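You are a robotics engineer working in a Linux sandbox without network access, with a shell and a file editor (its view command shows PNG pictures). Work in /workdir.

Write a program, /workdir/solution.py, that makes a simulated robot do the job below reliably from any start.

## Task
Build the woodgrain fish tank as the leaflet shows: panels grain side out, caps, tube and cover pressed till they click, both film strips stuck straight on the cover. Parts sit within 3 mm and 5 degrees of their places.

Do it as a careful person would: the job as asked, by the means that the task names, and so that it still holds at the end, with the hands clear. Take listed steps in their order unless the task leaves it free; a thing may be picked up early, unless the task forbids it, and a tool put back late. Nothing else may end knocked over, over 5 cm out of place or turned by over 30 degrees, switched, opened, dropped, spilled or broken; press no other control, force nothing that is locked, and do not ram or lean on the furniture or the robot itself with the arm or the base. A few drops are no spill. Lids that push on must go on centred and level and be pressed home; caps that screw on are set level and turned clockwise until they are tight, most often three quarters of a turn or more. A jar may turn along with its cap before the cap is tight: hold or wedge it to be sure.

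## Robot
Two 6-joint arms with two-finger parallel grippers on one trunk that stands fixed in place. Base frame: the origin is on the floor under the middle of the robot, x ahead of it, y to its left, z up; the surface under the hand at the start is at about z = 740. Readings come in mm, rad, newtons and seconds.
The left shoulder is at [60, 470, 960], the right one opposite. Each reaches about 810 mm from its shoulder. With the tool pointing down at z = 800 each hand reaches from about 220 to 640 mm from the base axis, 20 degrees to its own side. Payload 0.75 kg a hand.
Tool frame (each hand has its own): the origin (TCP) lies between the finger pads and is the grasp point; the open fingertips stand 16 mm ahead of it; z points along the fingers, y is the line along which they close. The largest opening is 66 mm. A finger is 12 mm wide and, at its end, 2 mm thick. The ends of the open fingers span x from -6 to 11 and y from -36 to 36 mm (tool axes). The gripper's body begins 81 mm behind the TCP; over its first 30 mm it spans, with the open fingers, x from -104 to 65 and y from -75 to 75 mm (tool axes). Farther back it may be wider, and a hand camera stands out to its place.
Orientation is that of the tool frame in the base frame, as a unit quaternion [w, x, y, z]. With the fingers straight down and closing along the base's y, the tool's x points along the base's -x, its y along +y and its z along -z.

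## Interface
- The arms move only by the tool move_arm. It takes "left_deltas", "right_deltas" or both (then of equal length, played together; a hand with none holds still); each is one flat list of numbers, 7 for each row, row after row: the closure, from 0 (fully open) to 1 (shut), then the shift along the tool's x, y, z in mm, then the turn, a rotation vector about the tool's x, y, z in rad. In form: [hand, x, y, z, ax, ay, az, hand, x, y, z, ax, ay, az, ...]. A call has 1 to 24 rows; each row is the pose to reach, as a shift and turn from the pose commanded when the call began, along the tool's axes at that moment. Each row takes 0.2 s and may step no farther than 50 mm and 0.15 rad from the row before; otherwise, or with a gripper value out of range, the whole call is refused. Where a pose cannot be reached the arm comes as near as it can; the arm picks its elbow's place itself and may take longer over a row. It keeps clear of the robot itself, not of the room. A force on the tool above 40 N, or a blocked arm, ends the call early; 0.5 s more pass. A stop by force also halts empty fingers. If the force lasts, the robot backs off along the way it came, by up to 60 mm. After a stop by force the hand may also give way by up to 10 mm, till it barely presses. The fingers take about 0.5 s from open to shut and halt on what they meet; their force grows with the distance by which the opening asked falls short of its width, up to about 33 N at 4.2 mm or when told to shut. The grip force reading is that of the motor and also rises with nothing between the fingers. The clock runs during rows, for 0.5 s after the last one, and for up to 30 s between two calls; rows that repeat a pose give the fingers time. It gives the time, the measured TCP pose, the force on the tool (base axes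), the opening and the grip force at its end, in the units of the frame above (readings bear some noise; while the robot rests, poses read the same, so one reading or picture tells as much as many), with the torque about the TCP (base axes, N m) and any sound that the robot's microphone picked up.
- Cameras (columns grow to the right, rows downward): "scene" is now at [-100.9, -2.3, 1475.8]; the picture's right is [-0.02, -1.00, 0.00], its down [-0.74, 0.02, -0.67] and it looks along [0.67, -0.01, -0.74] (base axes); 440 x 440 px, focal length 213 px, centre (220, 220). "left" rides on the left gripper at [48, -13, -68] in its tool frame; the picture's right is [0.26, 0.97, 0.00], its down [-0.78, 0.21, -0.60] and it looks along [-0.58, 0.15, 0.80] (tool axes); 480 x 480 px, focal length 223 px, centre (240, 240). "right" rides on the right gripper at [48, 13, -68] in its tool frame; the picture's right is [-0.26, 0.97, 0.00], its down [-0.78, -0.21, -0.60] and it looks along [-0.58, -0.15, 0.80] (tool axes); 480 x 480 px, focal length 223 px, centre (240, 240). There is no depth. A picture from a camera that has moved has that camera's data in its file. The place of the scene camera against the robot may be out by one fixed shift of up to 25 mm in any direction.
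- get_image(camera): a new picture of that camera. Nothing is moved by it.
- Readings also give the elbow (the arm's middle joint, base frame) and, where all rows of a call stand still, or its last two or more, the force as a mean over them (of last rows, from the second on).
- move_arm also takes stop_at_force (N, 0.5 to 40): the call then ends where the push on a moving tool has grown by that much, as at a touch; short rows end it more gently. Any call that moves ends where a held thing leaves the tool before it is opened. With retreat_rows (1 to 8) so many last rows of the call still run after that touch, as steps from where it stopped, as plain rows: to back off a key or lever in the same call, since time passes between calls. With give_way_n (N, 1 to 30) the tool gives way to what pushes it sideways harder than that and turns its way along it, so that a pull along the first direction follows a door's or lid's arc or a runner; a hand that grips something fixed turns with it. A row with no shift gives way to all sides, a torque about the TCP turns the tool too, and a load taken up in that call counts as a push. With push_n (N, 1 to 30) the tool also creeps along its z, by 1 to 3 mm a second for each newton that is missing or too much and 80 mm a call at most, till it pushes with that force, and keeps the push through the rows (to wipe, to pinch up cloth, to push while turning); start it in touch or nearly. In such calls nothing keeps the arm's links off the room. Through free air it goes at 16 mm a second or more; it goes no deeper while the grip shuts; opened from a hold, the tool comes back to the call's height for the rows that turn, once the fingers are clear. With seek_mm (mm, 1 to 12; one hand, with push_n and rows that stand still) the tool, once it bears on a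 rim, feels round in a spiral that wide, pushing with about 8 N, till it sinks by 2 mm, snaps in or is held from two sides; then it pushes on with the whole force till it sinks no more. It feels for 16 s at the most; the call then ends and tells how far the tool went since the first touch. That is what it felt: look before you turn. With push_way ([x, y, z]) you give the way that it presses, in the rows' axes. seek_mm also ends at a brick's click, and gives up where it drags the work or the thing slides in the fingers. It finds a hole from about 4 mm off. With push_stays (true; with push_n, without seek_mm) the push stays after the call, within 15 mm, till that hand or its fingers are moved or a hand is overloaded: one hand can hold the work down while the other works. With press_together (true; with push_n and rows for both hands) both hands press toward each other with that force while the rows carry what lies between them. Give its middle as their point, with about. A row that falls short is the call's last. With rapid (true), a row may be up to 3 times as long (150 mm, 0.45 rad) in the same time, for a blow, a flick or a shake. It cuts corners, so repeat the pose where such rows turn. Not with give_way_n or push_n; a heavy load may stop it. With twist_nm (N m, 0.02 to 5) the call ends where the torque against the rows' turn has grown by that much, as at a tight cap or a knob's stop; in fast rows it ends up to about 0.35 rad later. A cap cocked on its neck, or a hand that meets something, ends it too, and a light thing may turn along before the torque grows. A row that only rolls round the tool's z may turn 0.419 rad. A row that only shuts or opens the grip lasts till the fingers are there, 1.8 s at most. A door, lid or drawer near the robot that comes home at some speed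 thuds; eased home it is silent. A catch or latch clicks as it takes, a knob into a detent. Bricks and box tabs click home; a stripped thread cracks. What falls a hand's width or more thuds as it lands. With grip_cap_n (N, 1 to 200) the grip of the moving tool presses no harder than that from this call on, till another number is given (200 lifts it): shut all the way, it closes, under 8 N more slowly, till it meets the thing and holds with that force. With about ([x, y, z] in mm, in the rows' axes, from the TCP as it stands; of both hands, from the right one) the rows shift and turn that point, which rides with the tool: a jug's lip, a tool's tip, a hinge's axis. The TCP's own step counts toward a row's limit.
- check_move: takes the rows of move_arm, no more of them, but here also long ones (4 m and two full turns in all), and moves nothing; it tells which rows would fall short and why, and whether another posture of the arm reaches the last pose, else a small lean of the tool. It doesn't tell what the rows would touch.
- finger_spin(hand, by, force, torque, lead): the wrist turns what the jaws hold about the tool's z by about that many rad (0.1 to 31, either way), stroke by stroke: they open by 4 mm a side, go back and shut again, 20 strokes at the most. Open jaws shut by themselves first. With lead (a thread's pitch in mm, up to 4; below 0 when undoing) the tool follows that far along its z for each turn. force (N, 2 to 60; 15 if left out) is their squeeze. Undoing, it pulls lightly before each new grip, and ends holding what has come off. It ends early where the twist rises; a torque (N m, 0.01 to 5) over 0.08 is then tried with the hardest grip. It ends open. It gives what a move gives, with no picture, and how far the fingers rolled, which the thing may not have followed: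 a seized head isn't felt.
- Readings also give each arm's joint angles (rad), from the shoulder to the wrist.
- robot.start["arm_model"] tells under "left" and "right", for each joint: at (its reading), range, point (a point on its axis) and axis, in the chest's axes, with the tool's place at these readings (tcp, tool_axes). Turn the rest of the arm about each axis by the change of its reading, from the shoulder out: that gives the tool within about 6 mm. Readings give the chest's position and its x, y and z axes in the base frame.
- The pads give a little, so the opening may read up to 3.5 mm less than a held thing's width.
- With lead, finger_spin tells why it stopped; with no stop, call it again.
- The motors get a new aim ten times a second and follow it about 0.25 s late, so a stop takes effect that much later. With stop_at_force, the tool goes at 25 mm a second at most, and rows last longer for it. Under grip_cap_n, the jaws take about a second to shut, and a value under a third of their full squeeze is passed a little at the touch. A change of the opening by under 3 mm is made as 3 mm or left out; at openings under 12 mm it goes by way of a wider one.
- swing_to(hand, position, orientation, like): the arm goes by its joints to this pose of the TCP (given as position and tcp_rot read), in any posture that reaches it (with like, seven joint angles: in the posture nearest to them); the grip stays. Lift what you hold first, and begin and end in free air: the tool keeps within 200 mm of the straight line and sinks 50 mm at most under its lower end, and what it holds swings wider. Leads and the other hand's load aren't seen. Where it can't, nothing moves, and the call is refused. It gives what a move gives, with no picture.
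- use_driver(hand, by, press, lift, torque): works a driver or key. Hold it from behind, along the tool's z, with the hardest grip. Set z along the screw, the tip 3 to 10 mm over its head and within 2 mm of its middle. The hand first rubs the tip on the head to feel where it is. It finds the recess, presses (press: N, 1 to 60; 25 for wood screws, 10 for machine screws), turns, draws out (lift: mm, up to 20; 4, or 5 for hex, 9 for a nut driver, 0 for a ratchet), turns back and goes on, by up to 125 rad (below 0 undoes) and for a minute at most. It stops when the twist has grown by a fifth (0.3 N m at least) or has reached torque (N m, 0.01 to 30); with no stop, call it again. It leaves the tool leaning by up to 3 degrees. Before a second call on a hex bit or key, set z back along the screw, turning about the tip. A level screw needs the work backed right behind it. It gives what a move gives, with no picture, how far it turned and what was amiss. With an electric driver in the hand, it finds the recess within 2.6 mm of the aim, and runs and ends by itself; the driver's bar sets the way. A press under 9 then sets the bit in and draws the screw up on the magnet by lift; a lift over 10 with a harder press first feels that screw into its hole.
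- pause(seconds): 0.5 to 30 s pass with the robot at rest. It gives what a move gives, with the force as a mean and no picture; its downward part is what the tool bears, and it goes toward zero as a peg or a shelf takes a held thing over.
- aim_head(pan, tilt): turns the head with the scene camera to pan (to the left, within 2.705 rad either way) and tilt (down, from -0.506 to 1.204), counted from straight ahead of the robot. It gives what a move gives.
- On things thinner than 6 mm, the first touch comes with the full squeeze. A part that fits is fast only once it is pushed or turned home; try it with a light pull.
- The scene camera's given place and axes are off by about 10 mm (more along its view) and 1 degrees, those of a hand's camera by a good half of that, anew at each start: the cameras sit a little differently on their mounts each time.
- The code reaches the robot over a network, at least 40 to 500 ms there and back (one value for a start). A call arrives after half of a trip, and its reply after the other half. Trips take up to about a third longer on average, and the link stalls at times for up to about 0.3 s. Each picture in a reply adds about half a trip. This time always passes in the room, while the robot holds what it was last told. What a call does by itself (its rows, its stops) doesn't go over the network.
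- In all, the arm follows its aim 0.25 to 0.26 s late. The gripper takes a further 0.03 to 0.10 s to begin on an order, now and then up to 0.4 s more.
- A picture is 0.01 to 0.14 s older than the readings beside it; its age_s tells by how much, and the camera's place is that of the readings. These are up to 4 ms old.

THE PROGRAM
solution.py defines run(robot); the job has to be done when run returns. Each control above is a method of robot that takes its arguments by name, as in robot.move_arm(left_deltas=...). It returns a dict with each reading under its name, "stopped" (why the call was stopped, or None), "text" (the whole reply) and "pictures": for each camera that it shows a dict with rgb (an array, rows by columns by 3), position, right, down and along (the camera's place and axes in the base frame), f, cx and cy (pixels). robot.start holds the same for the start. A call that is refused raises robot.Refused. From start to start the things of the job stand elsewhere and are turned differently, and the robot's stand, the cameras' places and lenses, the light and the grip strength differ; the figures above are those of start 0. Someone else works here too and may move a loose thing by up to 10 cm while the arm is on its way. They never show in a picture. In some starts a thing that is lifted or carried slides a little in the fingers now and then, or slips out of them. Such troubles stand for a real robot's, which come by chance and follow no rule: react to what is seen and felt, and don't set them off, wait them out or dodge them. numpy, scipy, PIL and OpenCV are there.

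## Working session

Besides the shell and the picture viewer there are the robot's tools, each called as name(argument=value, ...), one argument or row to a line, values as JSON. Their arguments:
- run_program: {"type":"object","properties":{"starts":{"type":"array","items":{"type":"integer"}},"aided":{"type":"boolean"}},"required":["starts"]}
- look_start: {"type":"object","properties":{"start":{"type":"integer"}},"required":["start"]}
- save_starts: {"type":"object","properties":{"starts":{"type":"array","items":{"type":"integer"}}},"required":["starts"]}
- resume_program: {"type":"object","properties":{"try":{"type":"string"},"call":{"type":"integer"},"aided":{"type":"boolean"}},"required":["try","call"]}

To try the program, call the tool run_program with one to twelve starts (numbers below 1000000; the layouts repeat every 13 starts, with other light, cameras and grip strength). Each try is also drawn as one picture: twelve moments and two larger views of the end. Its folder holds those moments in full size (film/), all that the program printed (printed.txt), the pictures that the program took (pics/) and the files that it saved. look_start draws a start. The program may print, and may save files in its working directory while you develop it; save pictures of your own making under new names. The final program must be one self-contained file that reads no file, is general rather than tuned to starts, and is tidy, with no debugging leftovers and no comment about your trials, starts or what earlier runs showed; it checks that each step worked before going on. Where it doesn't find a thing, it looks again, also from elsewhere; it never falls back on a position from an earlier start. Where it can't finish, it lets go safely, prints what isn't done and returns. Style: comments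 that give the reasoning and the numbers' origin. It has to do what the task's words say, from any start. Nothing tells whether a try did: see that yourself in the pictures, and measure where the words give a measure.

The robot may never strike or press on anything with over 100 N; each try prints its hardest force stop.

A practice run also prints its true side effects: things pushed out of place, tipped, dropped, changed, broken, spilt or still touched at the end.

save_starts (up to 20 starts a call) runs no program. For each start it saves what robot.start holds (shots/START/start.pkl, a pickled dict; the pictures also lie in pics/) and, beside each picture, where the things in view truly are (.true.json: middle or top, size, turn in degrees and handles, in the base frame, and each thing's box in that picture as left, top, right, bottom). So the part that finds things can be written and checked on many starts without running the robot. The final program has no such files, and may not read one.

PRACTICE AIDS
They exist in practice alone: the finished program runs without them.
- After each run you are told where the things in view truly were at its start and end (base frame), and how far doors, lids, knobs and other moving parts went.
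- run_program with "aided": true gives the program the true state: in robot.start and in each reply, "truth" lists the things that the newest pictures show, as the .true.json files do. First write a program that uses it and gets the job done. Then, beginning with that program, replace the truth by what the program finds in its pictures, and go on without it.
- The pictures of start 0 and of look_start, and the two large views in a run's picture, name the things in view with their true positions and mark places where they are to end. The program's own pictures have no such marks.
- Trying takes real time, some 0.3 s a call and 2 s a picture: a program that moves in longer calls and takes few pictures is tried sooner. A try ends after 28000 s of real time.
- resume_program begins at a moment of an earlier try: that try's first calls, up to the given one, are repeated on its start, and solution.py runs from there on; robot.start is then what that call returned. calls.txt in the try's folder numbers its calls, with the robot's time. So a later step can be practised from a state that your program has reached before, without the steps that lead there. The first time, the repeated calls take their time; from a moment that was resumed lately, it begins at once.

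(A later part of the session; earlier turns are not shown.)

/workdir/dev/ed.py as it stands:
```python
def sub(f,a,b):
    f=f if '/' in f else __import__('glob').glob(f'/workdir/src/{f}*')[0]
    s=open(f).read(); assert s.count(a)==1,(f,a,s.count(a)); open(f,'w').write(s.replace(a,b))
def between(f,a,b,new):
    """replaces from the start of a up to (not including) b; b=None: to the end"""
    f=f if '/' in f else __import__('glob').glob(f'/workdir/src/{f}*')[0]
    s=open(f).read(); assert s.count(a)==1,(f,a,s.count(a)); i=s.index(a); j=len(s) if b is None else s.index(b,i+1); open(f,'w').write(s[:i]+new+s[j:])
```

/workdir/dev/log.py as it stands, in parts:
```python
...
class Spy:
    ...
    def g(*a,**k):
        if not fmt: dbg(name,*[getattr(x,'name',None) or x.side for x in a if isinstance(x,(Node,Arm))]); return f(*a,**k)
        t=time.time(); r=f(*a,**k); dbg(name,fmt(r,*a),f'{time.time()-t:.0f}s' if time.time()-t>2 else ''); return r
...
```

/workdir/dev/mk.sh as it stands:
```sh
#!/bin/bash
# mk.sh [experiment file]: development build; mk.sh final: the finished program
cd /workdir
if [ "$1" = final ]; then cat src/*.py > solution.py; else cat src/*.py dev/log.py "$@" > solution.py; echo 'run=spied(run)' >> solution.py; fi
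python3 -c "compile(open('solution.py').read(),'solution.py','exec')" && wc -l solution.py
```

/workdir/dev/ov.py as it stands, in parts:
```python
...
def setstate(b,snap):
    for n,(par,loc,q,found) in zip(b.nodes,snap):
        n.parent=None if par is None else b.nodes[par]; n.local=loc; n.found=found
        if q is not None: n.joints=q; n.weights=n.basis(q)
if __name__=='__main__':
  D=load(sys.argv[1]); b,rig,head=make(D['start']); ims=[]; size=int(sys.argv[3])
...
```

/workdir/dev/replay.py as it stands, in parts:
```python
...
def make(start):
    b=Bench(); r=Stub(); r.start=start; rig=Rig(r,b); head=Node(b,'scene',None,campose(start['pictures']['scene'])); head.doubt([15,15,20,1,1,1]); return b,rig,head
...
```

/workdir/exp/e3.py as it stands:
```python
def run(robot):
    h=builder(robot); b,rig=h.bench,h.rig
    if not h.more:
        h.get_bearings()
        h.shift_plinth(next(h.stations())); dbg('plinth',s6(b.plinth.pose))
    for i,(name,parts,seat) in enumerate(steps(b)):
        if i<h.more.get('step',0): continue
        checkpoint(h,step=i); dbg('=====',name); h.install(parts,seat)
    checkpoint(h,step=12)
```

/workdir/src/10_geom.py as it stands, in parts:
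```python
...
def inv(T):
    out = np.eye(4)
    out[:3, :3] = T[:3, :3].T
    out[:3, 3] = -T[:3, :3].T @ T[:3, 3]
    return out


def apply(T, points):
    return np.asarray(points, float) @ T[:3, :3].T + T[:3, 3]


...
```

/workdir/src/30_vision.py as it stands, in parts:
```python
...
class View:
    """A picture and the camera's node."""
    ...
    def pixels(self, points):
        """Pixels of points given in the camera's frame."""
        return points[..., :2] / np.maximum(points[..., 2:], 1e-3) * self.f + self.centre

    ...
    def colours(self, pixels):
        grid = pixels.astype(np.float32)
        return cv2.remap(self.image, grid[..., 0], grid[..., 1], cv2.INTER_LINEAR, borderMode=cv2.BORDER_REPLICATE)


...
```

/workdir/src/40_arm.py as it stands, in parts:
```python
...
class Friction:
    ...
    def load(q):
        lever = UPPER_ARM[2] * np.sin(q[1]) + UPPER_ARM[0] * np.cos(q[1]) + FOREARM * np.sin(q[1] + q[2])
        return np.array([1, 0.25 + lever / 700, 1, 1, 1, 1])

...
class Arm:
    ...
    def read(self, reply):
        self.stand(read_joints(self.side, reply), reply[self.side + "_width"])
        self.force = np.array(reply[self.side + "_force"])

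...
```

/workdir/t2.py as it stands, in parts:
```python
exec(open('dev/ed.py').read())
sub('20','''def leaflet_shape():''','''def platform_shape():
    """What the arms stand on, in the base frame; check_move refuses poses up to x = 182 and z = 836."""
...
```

```bash
cd /workdir && sed -i "s/^sub('20','''def leaflet/sub('25','''def leaflet/" t2.py && python3 t2.py && dev/mk.sh exp/e3.py; sed -n '/===== the back left cap/,$p' runs/016_start7/dbg.txt | grep -v '^ \|plan_route\|checkpoint\|insert\|pick' | sed 's/finger\* [0-9./]* \?//g' | cut -c1-200
```

```text
1978 solution.py
[215] ===== the back left cap
[219]   look l 0.97/299
[224] clasp True width 14.6 off [-0.8  0.   0.4  0.  -0.2 -0. ] 
[226]   look l 0.95/265 cap* 0.74/31
[228]   look l 0.96/493 cap* 0.89/28
[230]   look r 0.96/257 cap* 1.00/6
[233]   look l 0.96/452 cap* 0.86/29
[234]   look r 0.94/263 cap* 1.00/7
[237] above [-1.  -0.8 12.  -0.   0.  -0.2] 0.53
[239]   look r 0.95/252 cap* 1.00/10
[239] 0 [ 0.5 -1.5  7.2 -0.5 -0.3 -0.1] [ 0.5 -1.6  7.2 -0.6 -0.3 -0.1] [-4.7  3.   4.2]
[240] press 5 [ 0.7  2.5  2.6  0.5 -0.1 -0. ] [ 4.2 -2.8  4.4]
[241] press 10 [ 0.6  2.5  2.1  0.5 -0.1  0.2] [ 2.1 -1.   9.8]
[242] press 15 [0.7 2.6 1.8 0.5 0.1 0.2] [ 1.7 -1.4 15. ]
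[243]   >> None | heard: snap
[243] press 20 [0.3 2.4 0.7 0.4 0.2 0.1] [ 2.7 -3.4 19.1]
[244] press 25 [0.3 2.5 0.4 0.3 0.2 0.4] [ 3.2 -2.8 22.5]
[245] press 30 [0.3 2.7 0.2 0.3 0.2 0.4] [ 4.6 -5.  23.4]
[247]   look r 0.85/247 plinth 0.45/31 cap* 1.00/8
[247] after [ 0.5  2.2  0.9  0.2 -0.1  0.1]
[250]   look r 0.96/255
[250] seated [ 0.   0.   1.1 -0.   0.   0. ]
[250] ===== the back right cap
[253]   look r 0.96/503 long panel 0.44/9
[257] clasp True width 14.6 off [1.4 0.  1.  0.  0.1 0. ] 
[259]   look r 0.95/359 cap* 0.59/29
[261]   look r 0.94/526 cap* 0.93/30
[264]   look l 0.95/449 tube 0.45/11 cap* 1.00/13
[267]   look r 0.91/495 cap* 0.85/27
[268]   look l 0.94/454 tube 0.55/11 cap* 1.00/15
[270] above [ 0.1  0.4 10.7  0.1 -0.1 -0.1] 0.35
[272]   look l 0.93/479 tube 0.60/10 cap* 1.00/18
[272] 0 [-0.   2.4  8.3  1.  -0.2 -0. ] [ 0.1  2.8  8.   1.2 -0.2  0. ] [1.1 1.5 4.3]
[273] press 5 [-0.5 -2.8  1.6 -0.6  0.2  0. ] [0.8 1.4 2. ]
[274] press 10 [-0.  -1.8  1.4 -0.3 -0.2 -0. ] [ 1.8  1.2 13.4]
[275]   >> None | heard: snap
[275] press 15 [-0.2 -2.2  0.7 -0.4 -0.1  0.2] [-0.1 -0.7 13.7]
[276] press 20 [-0.2 -2.3  0.7 -0.4 -0.2  0.3] [ 1.5  1.3 17.4]
[277] press 25 [-0.2 -2.5  0.5 -0.4 -0.3  0.3] [ 6.   4.  22.9]
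[278] press 30 [-0.3 -2.8 -0.3 -0.5 -0.4  0.4] [ 7.   5.7 22.4]
[280]   look l 0.90/422 hood 0.69/26 tube 0.55/11 cap* 0.84/19
[280] after [ 0.9 -0.1 -0.3  0.1 -0.4  0.9]
[283]   look l 0.93/446 tube 0.55/11 cap 0.50/8
[283] seated [ 0.2  0.2  0.4 -0.2  0.2 -0. ]
[283] ===== the front left cap
[287]   look r 0.92/261 hood(LOST) 0.68/57
[290] clasp True width 14.8 off [-0.2  0.  -0.1  0.  -0.  -0. ] 
[292]   look r 0.73/229 board 0.53/114 cap* 0.90/29
[292] search
[294]   look s 0.83/260 tank 0.67/57 long panel 0.00/8 cap* 0.00/0
[296]   look l 0.91/872 long panel 0.09/22 cap* 0.00/0
[298]   look l 0.89/791 long panel 0.35/43 cap* 0.00/0
[299] find hood True [ 128. -356.   -1.   -1.    0.    7.] 
[302]   look r 0.75/537 long panel 0.12/119 cap* 0.90/29
[304]   look l 0.94/978 film strip 0.65/26 cap* 0.94/17
[307]   look r 0.68/572 long panel 0.14/137 cap* 0.83/29
[308]   look l 0.95/918 cap* 0.77/13
[310] above [ 0.3  0.7 10.9  0.1 -0.1  0.1] 0.42
[312]   look l 0.95/912 cap* 0.82/11
[312] 0 [ 0.1 -0.1  2.1 -0.1  0.1  0.1] [ 0.5 -0.1  1.9 -0.1  0.   0.2] [0.1 2.3 0.2]
[313] press 5 [ 0.2  0.   1.4 -0.2  0.1  0. ] [-1.3  2.   6.5]
[314] press 10 [ 0.1  0.1  0.9 -0.3  0.1  0. ] [ 2.   4.9 10.6]
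[315]   >> None | heard: snap
[315] press 15 [-0.3  0.3 -0.1 -0.3  0.2  0.1] [ 4.   7.4 13.1]
[316] press 20 [-0.4  0.3 -0.1 -0.3  0.2  0.2] [ 2.4  5.4 17.8]
[317] press 25 [-0.8  0.3 -0.3 -0.4  0.3  0.1] [ 4.7  7.5 20.8]
[318] press 30 [-1.3  0.5 -1.2 -0.3  0.5  0.4] [ 4.6  9.2 21. ]
[320]   look l 0.94/912 long panel 0.50/8 cap* 0.82/11
[320] after [-1.1  0.8 -1.2 -0.5  0.5  0.4]
[323]   look l 0.93/1023 
[323] seated [ 0.1  0.  -1.2 -0.   0.1 -0. ]
[323] ===== the front right cap
[327]   look r 0.96/527
[330] clasp True width 14.6 off [-0.   0.   0.6 -0.  -0.1  0. ] 
[332]   look r 0.97/429 cap* 0.83/30
[334]   look r 0.67/609 cap* 0.82/28 plinth(LOST) 0.98/125 long panel(LOST) 0.01/184 long panel(LOST) 0.00/0 short panel(LOST) 0.00/0 short panel(LOST) 0.00/0 cap(LOST) 0.00/0 cap(LOST) 0.00/0 cap(LOS
[336]   look l 0.79/308 cover 0.67/54 film strip 0.58/36 cap* 0.89/9
[340]   look r 0.86/303 cap* 0.83/29
[341]   look l 0.78/314 cover 0.68/44 film strip 0.61/36 cap* 0.92/13
[344] above [ 3.7  0.4 12.5  0.1 -0.1 -0.4] 0.44
[346]   look l 0.80/310 film strip 0.63/35 cap* 0.87/15
[346] 0 [ 3.2  2.6 12.2  0.9 -0.2 -0.6] [ 3.7  2.9 12.1  1.2 -0.4 -0.6] [-0.6 -8.6 14.1]
[347] press 5 [ 1.7 -1.6  8.1 -0.2 -0.  -0.3] [ 0.6 -3.8 11. ]
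[348] press 10 [ 1.4 -1.8  8.1 -0.3 -0.  -0.4] [-0.7 -6.7 13.7]
[349] press 15 [ 1.3 -1.7  7.9 -0.1  0.  -0.5] [ 0.5 -4.2 18.3]
[350] press 20 [ 1.1 -1.8  7.8 -0.1  0.1 -0.6] [ 1.5 -5.1 21.1]
[351] press 25 [ 1.2 -2.1  7.3 -0.1  0.1 -0.6] [ 4.3 -1.3 26.5]
[352] press 30 [ 0.9 -2.7  6.7 -0.2  0.2 -0.7] [ 1.8 -3.3 27.6]
[354]   look l 0.79/307 film strip 0.60/35 cap* 0.83/12
[354] after [ 0.8 -2.4  7.4  0.5 -0.5 -0.8]
[357]   look l 0.77/311 film strip 0.54/35 cap 0.00/21
[357] seated [-0.  -0.   0.2  0.  -0.1 -0. ]
[357] ===== the tank
[357] search
[360]   look s 0.88/254 tank 0.68/57 film strip 0.60/15
[362]   look l 0.94/760 cap 0.00/9
[364]   look l 0.94/490 cap 0.00/8
[367]   look r 0.91/690 cap 0.27/11
[369]   look r 0.86/494 cover 0.64/45 cap 0.07/15
[370] find plinth True [25. -1.  1.  0. -0.  4.] 
[372]   look l 0.90/758 long panel 0.00/10 cap 0.25/8
[375] clasp True width 2.5 off [ 0.2  0.  -0.3  0.  -0.1  0. ] 
[377]   look l 0.95/346 tank* 0.96/113
[379]   look l 0.91/495 plinth 0.42/65 tank* 1.00/26
[382]   look r 0.90/665 tank* 0.90/152 long panel 0.40/10 cap 0.08/13
[386]   look l 0.92/465 plinth 0.56/62 tank* 1.00/22
[387]   look r 0.91/642 plinth 0.68/65 tank* 1.00/157 long panel 0.18/11 cap 0.22/18
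[389] above [-0.1  0.2 44.8 -0.  -0.   0.1] 0.37
[391]   look r 0.91/669 plinth 0.66/64 tank* 0.97/160 long panel 0.00/11 cap 0.12/16
[391] 34 [-2.1  1.3 31.9  0.1  0.4  0.1] [-1.8  0.9 32.4  0.2  0.3  0.1] [-0.2  0.1 -3.6]
[393]   look r 0.92/624 tank* 0.91/148 cap 0.07/15
[393] 0 [-0.8  0.9 -0.4 -0.   0.3  0.1] [-1.2  0.4 -0.5 -0.1  0.3 -0.1] [-2.1  2.7 -1.4]
[394] press 4 [-1.1  0.6 -0.5 -0.   0.2 -0. ] [ 0.7 -0.2 10.1]
[396]   look r 0.92/629 tank* 0.91/151 cap 0.12/17
[396] after [-1.4  0.2 -0.1 -0.3  0.3  0.1]
[399]   look r 0.92/708 cap 0.12/16
[399] seated [-0.3  0.  -0.7 -0.2  0.1  0. ]
[399] ===== the hood
[402]   look r 0.89/447
[406] clasp True width 11.2 off [-0.5  0.  -0.2  0.  -0.1  0. ] 
[408]   look r 0.95/253 hood* 1.00/122
[410]   look r 0.96/199 hood* 0.95/96
[413]   look l 0.84/306 plinth 0.00/17 hood* 0.86/123
[416]   look r 0.99/233 hood* 0.98/111
[417]   look l 0.78/232 hood* 0.71/116
[418] above [-0.1 -0.6  6.7 -0.1  0.1 -0.1] 0.33
[420]   look l 0.73/172 hood* 0.64/92
[420] 0 [-0.   0.1  1.   0.1 -0.   0. ] [-0.   0.2  1.6  0.3 -0.1  0.1] [ 1.7  0.5 -0.8]
[421] press 4 [-0.5 -0.9  0.7 -0.1  0.1  0.2] [-3.8 -3.5  3.8]
[423]   look l 0.74/169 hood* 0.64/88
[423] after [-0.4 -0.9  1.3  0.4  0.1  0.2]
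[426]   look l 0.73/227 hood 0.62/130
[426] seated [-0.4 -0.7  0.9  0.3 -0.2  0.1]
[426] ===== the tube
[431]   look r 0.97/438
[436] clasp True width 14.3 off [-0.4  0.  -0.   0.  -0.1  0. ] 
[438]   look r 0.94/402 tube* 0.90/90
[441]   look r 0.95/414 tube* 0.99/83
[444]   look l 0.87/704 tube* 0.97/38
[448]   look r 0.91/411 tube* 1.00/74
[449]   look l 0.89/675 tube* 0.97/39
[451] above [ 0.4 -0.3 21.9 -0.2 -0.2 -0. ] 0.41
[453]   look l 0.90/638 tube* 1.00/3
[453] 11 [-0.4 -0.3 10.1 -0.1 -0.   0.1] [-0.4 -0.3 10.1 -0.3 -0.1  0.1] [-2.2 -0.5 -0.8]
[455]   look l 0.88/616 tube* 1.00/32 cap 0.65/23
[455] 0 [ 3.6 -1.6  0.5  0.3 -0.3 -0.4] [ 3.9 -1.7  0.9 -2.2 -0.3 -0.4] [-1.  -0.7  0.8]
[456]   >> None | heard: snap
[456] press 5 [ 3.8 -2.3 -1.4  0.1 -0.1 -0.5] [0.1 2.  6.4]
[457] press 10 [ 3.7 -2.3 -1.5  0.1 -0.2 -0.5] [ 8.3  4.7 14.4]
[458] press 15 [ 3.6 -2.4 -1.5  0.1 -0.3 -0.4] [ 8.7  5.6 18.5]
[459] press 20 [ 3.5 -2.5 -1.4  0.  -0.3 -0.5] [ 6.3  6.5 20.3]
[460] press 25 [ 3.5 -2.7 -1.5  0.  -0.3 -0.4] [ 6.5  6.  24.1]
[461] press 30 [ 3.2 -3.6 -3.8 -0.7 -0.9 -0. ] [12.1 10.2 24.9]
[463]   look l 0.83/625 tank 0.10/10 tube* 1.00/4
[463] after [ 4.  -3.4 -3.1 -0.7 -0.9 -0.2]
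[466]   look l 0.79/760 hood 0.62/220 short panel 0.56/72 cap 0.55/22
[466] seated [0. 0. 0. 0. 0. 0.]
[466] ===== the cover
[471]   look r 0.99/565
[474] clasp True width 55.2 off [ 0.   0.  -0.3  0.  -0.2  0. ] 
[476]   look r 0.99/453 cover* 1.00/210
[477]   >> stopped in row 4 (right hand): the held thing left the tool; the commanded pose is now the measured one | stopped in row 4 (right hand): the held thing left the tool; the commanded pose is 
[477] TROUBLE stopped on the way
[477] Traceback (most recent call last):
<run_path>.Trouble: stopped on the way
```

```bash
cd /workdir; python3 dev/ov.py 016_start7 3 430 420 449 455 466 471 476
```

```text
Traceback (most recent call last):
  File "/workdir/dev/ov.py", line 11, in <module>
    v=View(p,head if k=='scene' else getattr(rig,k).camera); setstate(b,e['after'] if 'after' in e else next(l['after'] for l in D['log'][int(i)::-1] if 'after' in l))
                                                             ~~~~~~~~^^^^^^^^^^^^^^^^^^^^^^^^^^^^^^^^^^^^^^^^^^^^^^^^^^^^^^^^^^^^^^^^^^^^^^^^^^^^^^^^^^^^^^^^^^^^^^^^^^
  File "/workdir/dev/ov.py", line 6, in setstate
    if q is not None: n.joints=q; n.weights=n.basis(q)
                                            ^^^^^^^
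AttributeError: 'Node' object has no attribute 'basis'
```

View /workdir/v/a.png

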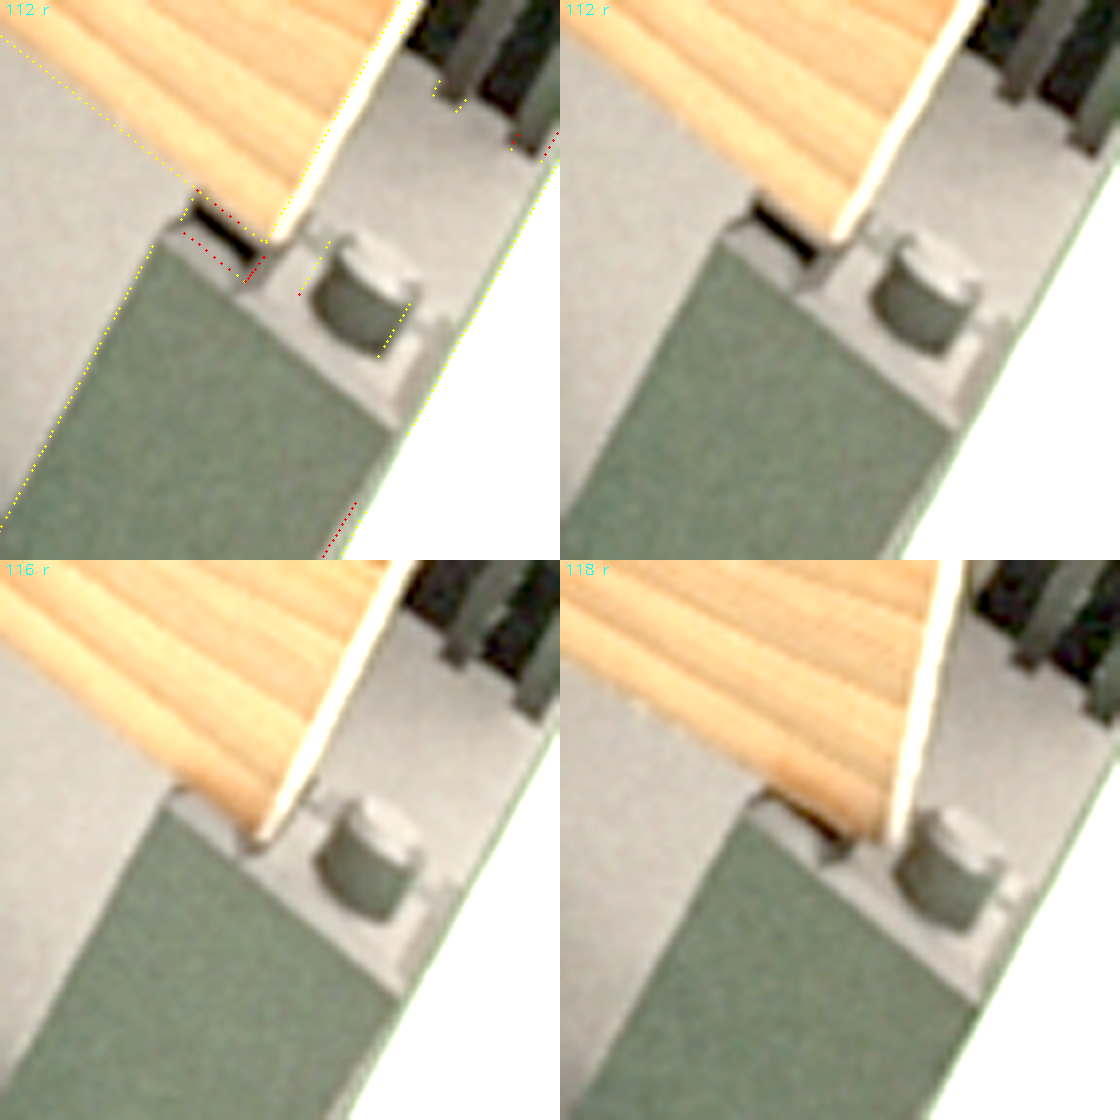

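```bash
cd /workdir && sed -i 's/in zip(b.nodes,snap):/in zip([n for n in b.nodes if len(snap)==len(b.nodes) or n is not b.platform],snap):/' dev/ov.py && rm v/a.png && python3 dev/ov.py 016_start7 3 430 420 449 455 466 471 476
```

```text
(no output)
```

View /workdir/v/a.png

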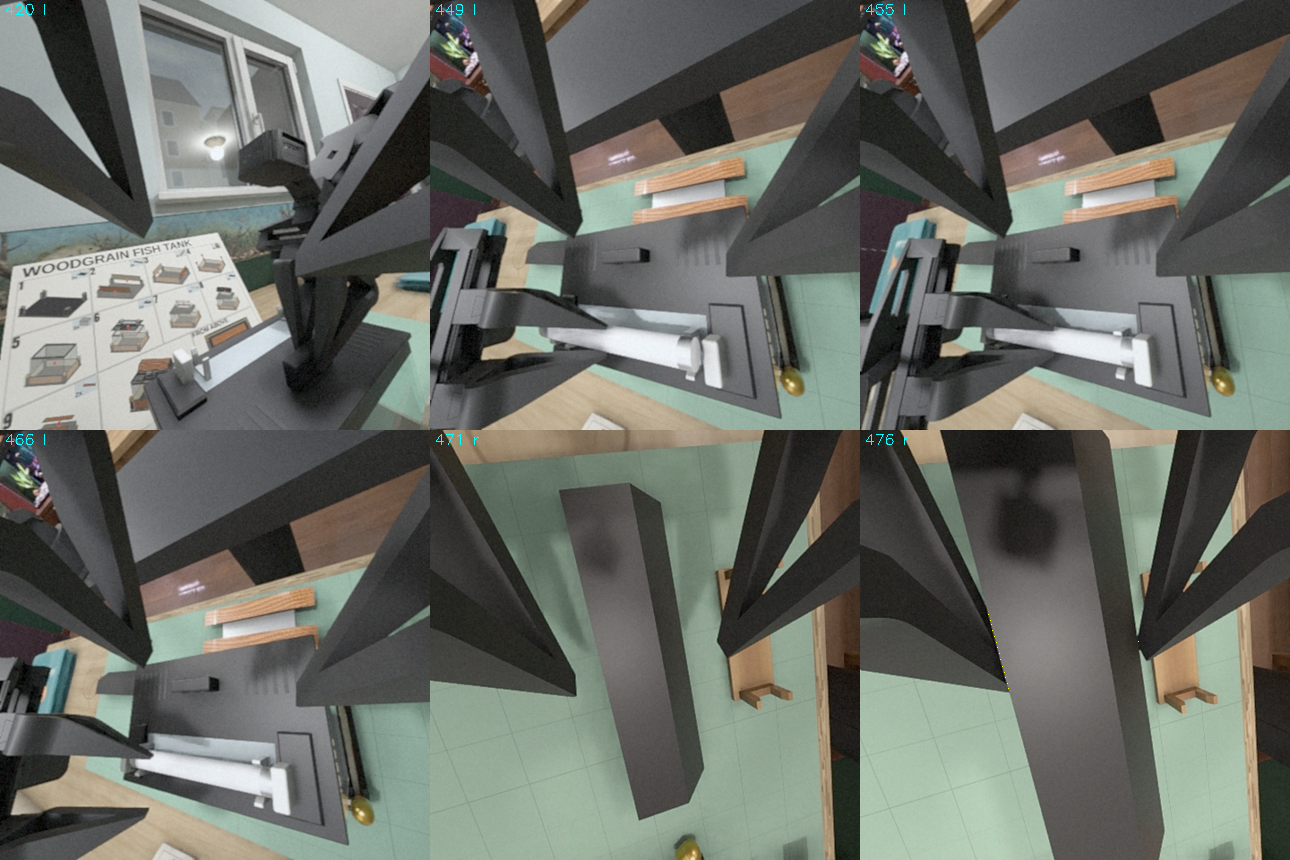

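```bash
cd /workdir && python3 - <<'E'
exec(open('dev/ed.py').read())
between('/workdir/dev/ov.py','def setstate','        if q is not None','''def setstate(b,snap):
    N=[n for n in b.nodes if len(snap)==len(b.nodes) or n is not b.platform]
    for n,(par,loc,q,found) in zip(N,snap):
        n.parent=None if par is None else N[par]; n.local=loc; n.found=found
''')
E
python3 dev/ov.py 016_start7 3 430 449:300:395:50 455:300:395:50 466:300:395:50- 448 402 438
```

```text
(no output)
```

View /workdir/v/a.png

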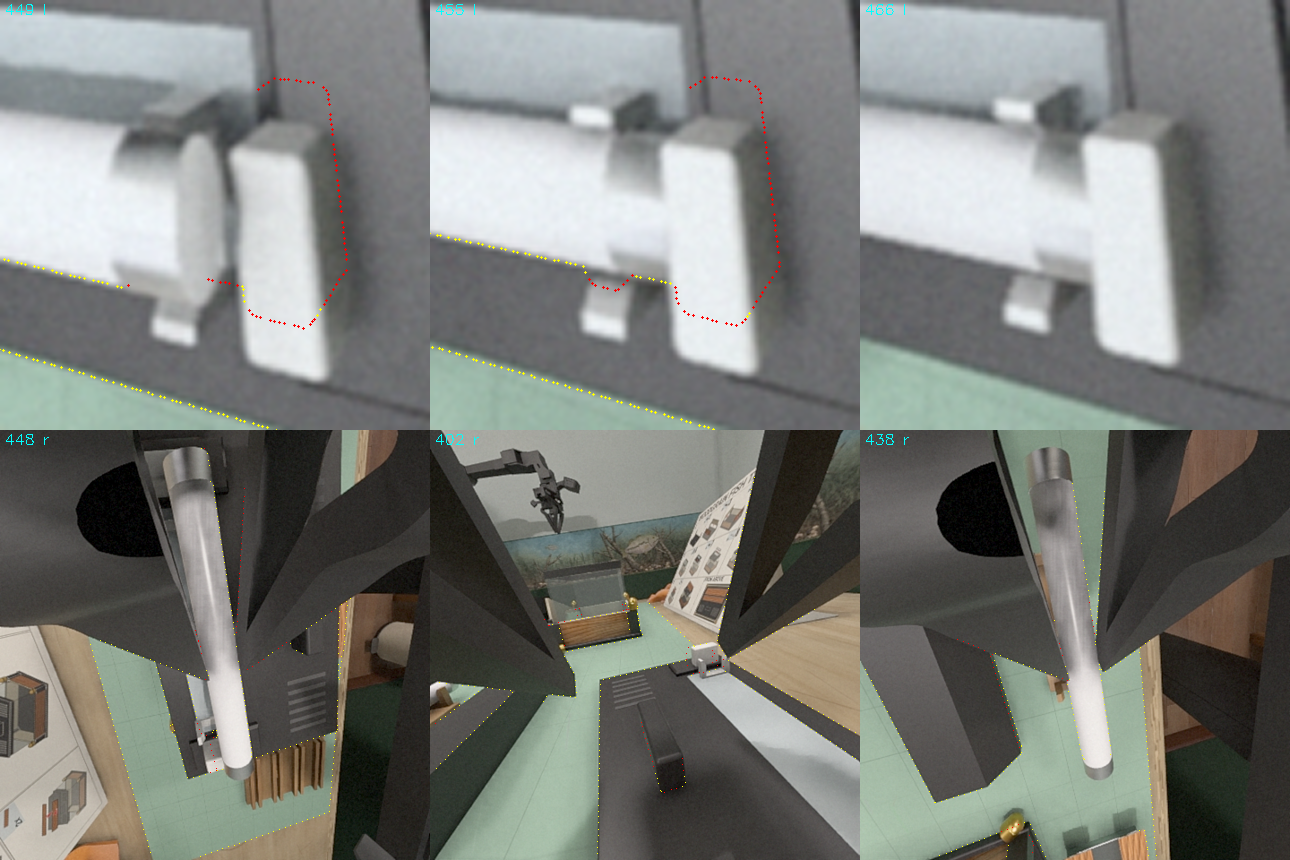

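```bash
cd /workdir && cat > dev/rect.py <<'E'
# rect.py run cols part  call:z:x0:x1:y0:y1[:gain] ...   plane z of the part's frame, x to the right, y up, ticks every 2 mm
import sys; A=sys.argv; sys.argv=['x']
exec(open('/workdir/dev/ov.py').read().split("if __name__")[0])
D=load(A[1]); b,rig,head=make(D['start']); ims=[]
for a in A[4:]:
    i,z,x0,x1,y0,y1,*g=map(float,a.split(':')); e=D['log'][int(i)-1]; (k,p),=e['rep']['pictures'].items()
    v=View(p,head if k=='scene' else getattr(rig,k).camera); setstate(b,e['after']); v.image=p['rgb'].astype(np.float32)
    s=600/(x1-x0); X,Y=np.meshgrid(x0+np.arange(600)/s,y1-np.arange(int((y1-y0)*s))/s)
    im=v.colours(v.pixels(apply(inv(v.camera.pose)@eval('b.'+A[3]).pose,np.stack([X,Y,0*X+z],-1))))
    im=np.ascontiguousarray(np.clip(im*(g[0] if g else 1),0,255).astype('uint8')[...,::-1])
    for x in range(int(x0)//10*10,int(x1)+1,10):
        cv2.putText(im,str(x),(int((x-x0)*s)-8,12),0,.4,(0,255,255))
        for y in range(int(y0)//10*10,int(y1)+1,10):
            cv2.drawMarker(im,(int((x-x0)*s),int((y1-y)*s)),(0,0,255),0,7); cv2.putText(im,str(y),(0,int((y1-y)*s)+4),0,.4,(0,255,255))
    ims.append(im)
h=max(len(i) for i in ims); ims=[np.pad(i,((0,h-len(i)),(0,0),(0,0))) for i in ims]; c=int(A[2]); ims+=[0*ims[0]]*(-len(ims)%c)
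cv2.imwrite('/workdir/v/a.png',np.vstack([np.hstack(ims[i:i+c]) for i in range(0,len(ims),c)]))
E
python3 dev/rect.py 016_start7 2 hood 455:13:-5:70:50:105:1.8 455:31.5:-5:70:50:105 420:13:-5:70:50:105:1.8 420:31.5:-5:70:50:105 455:25:-5:70:40:95 420:25:-5:70:40:95
```

```text
(no output)
```

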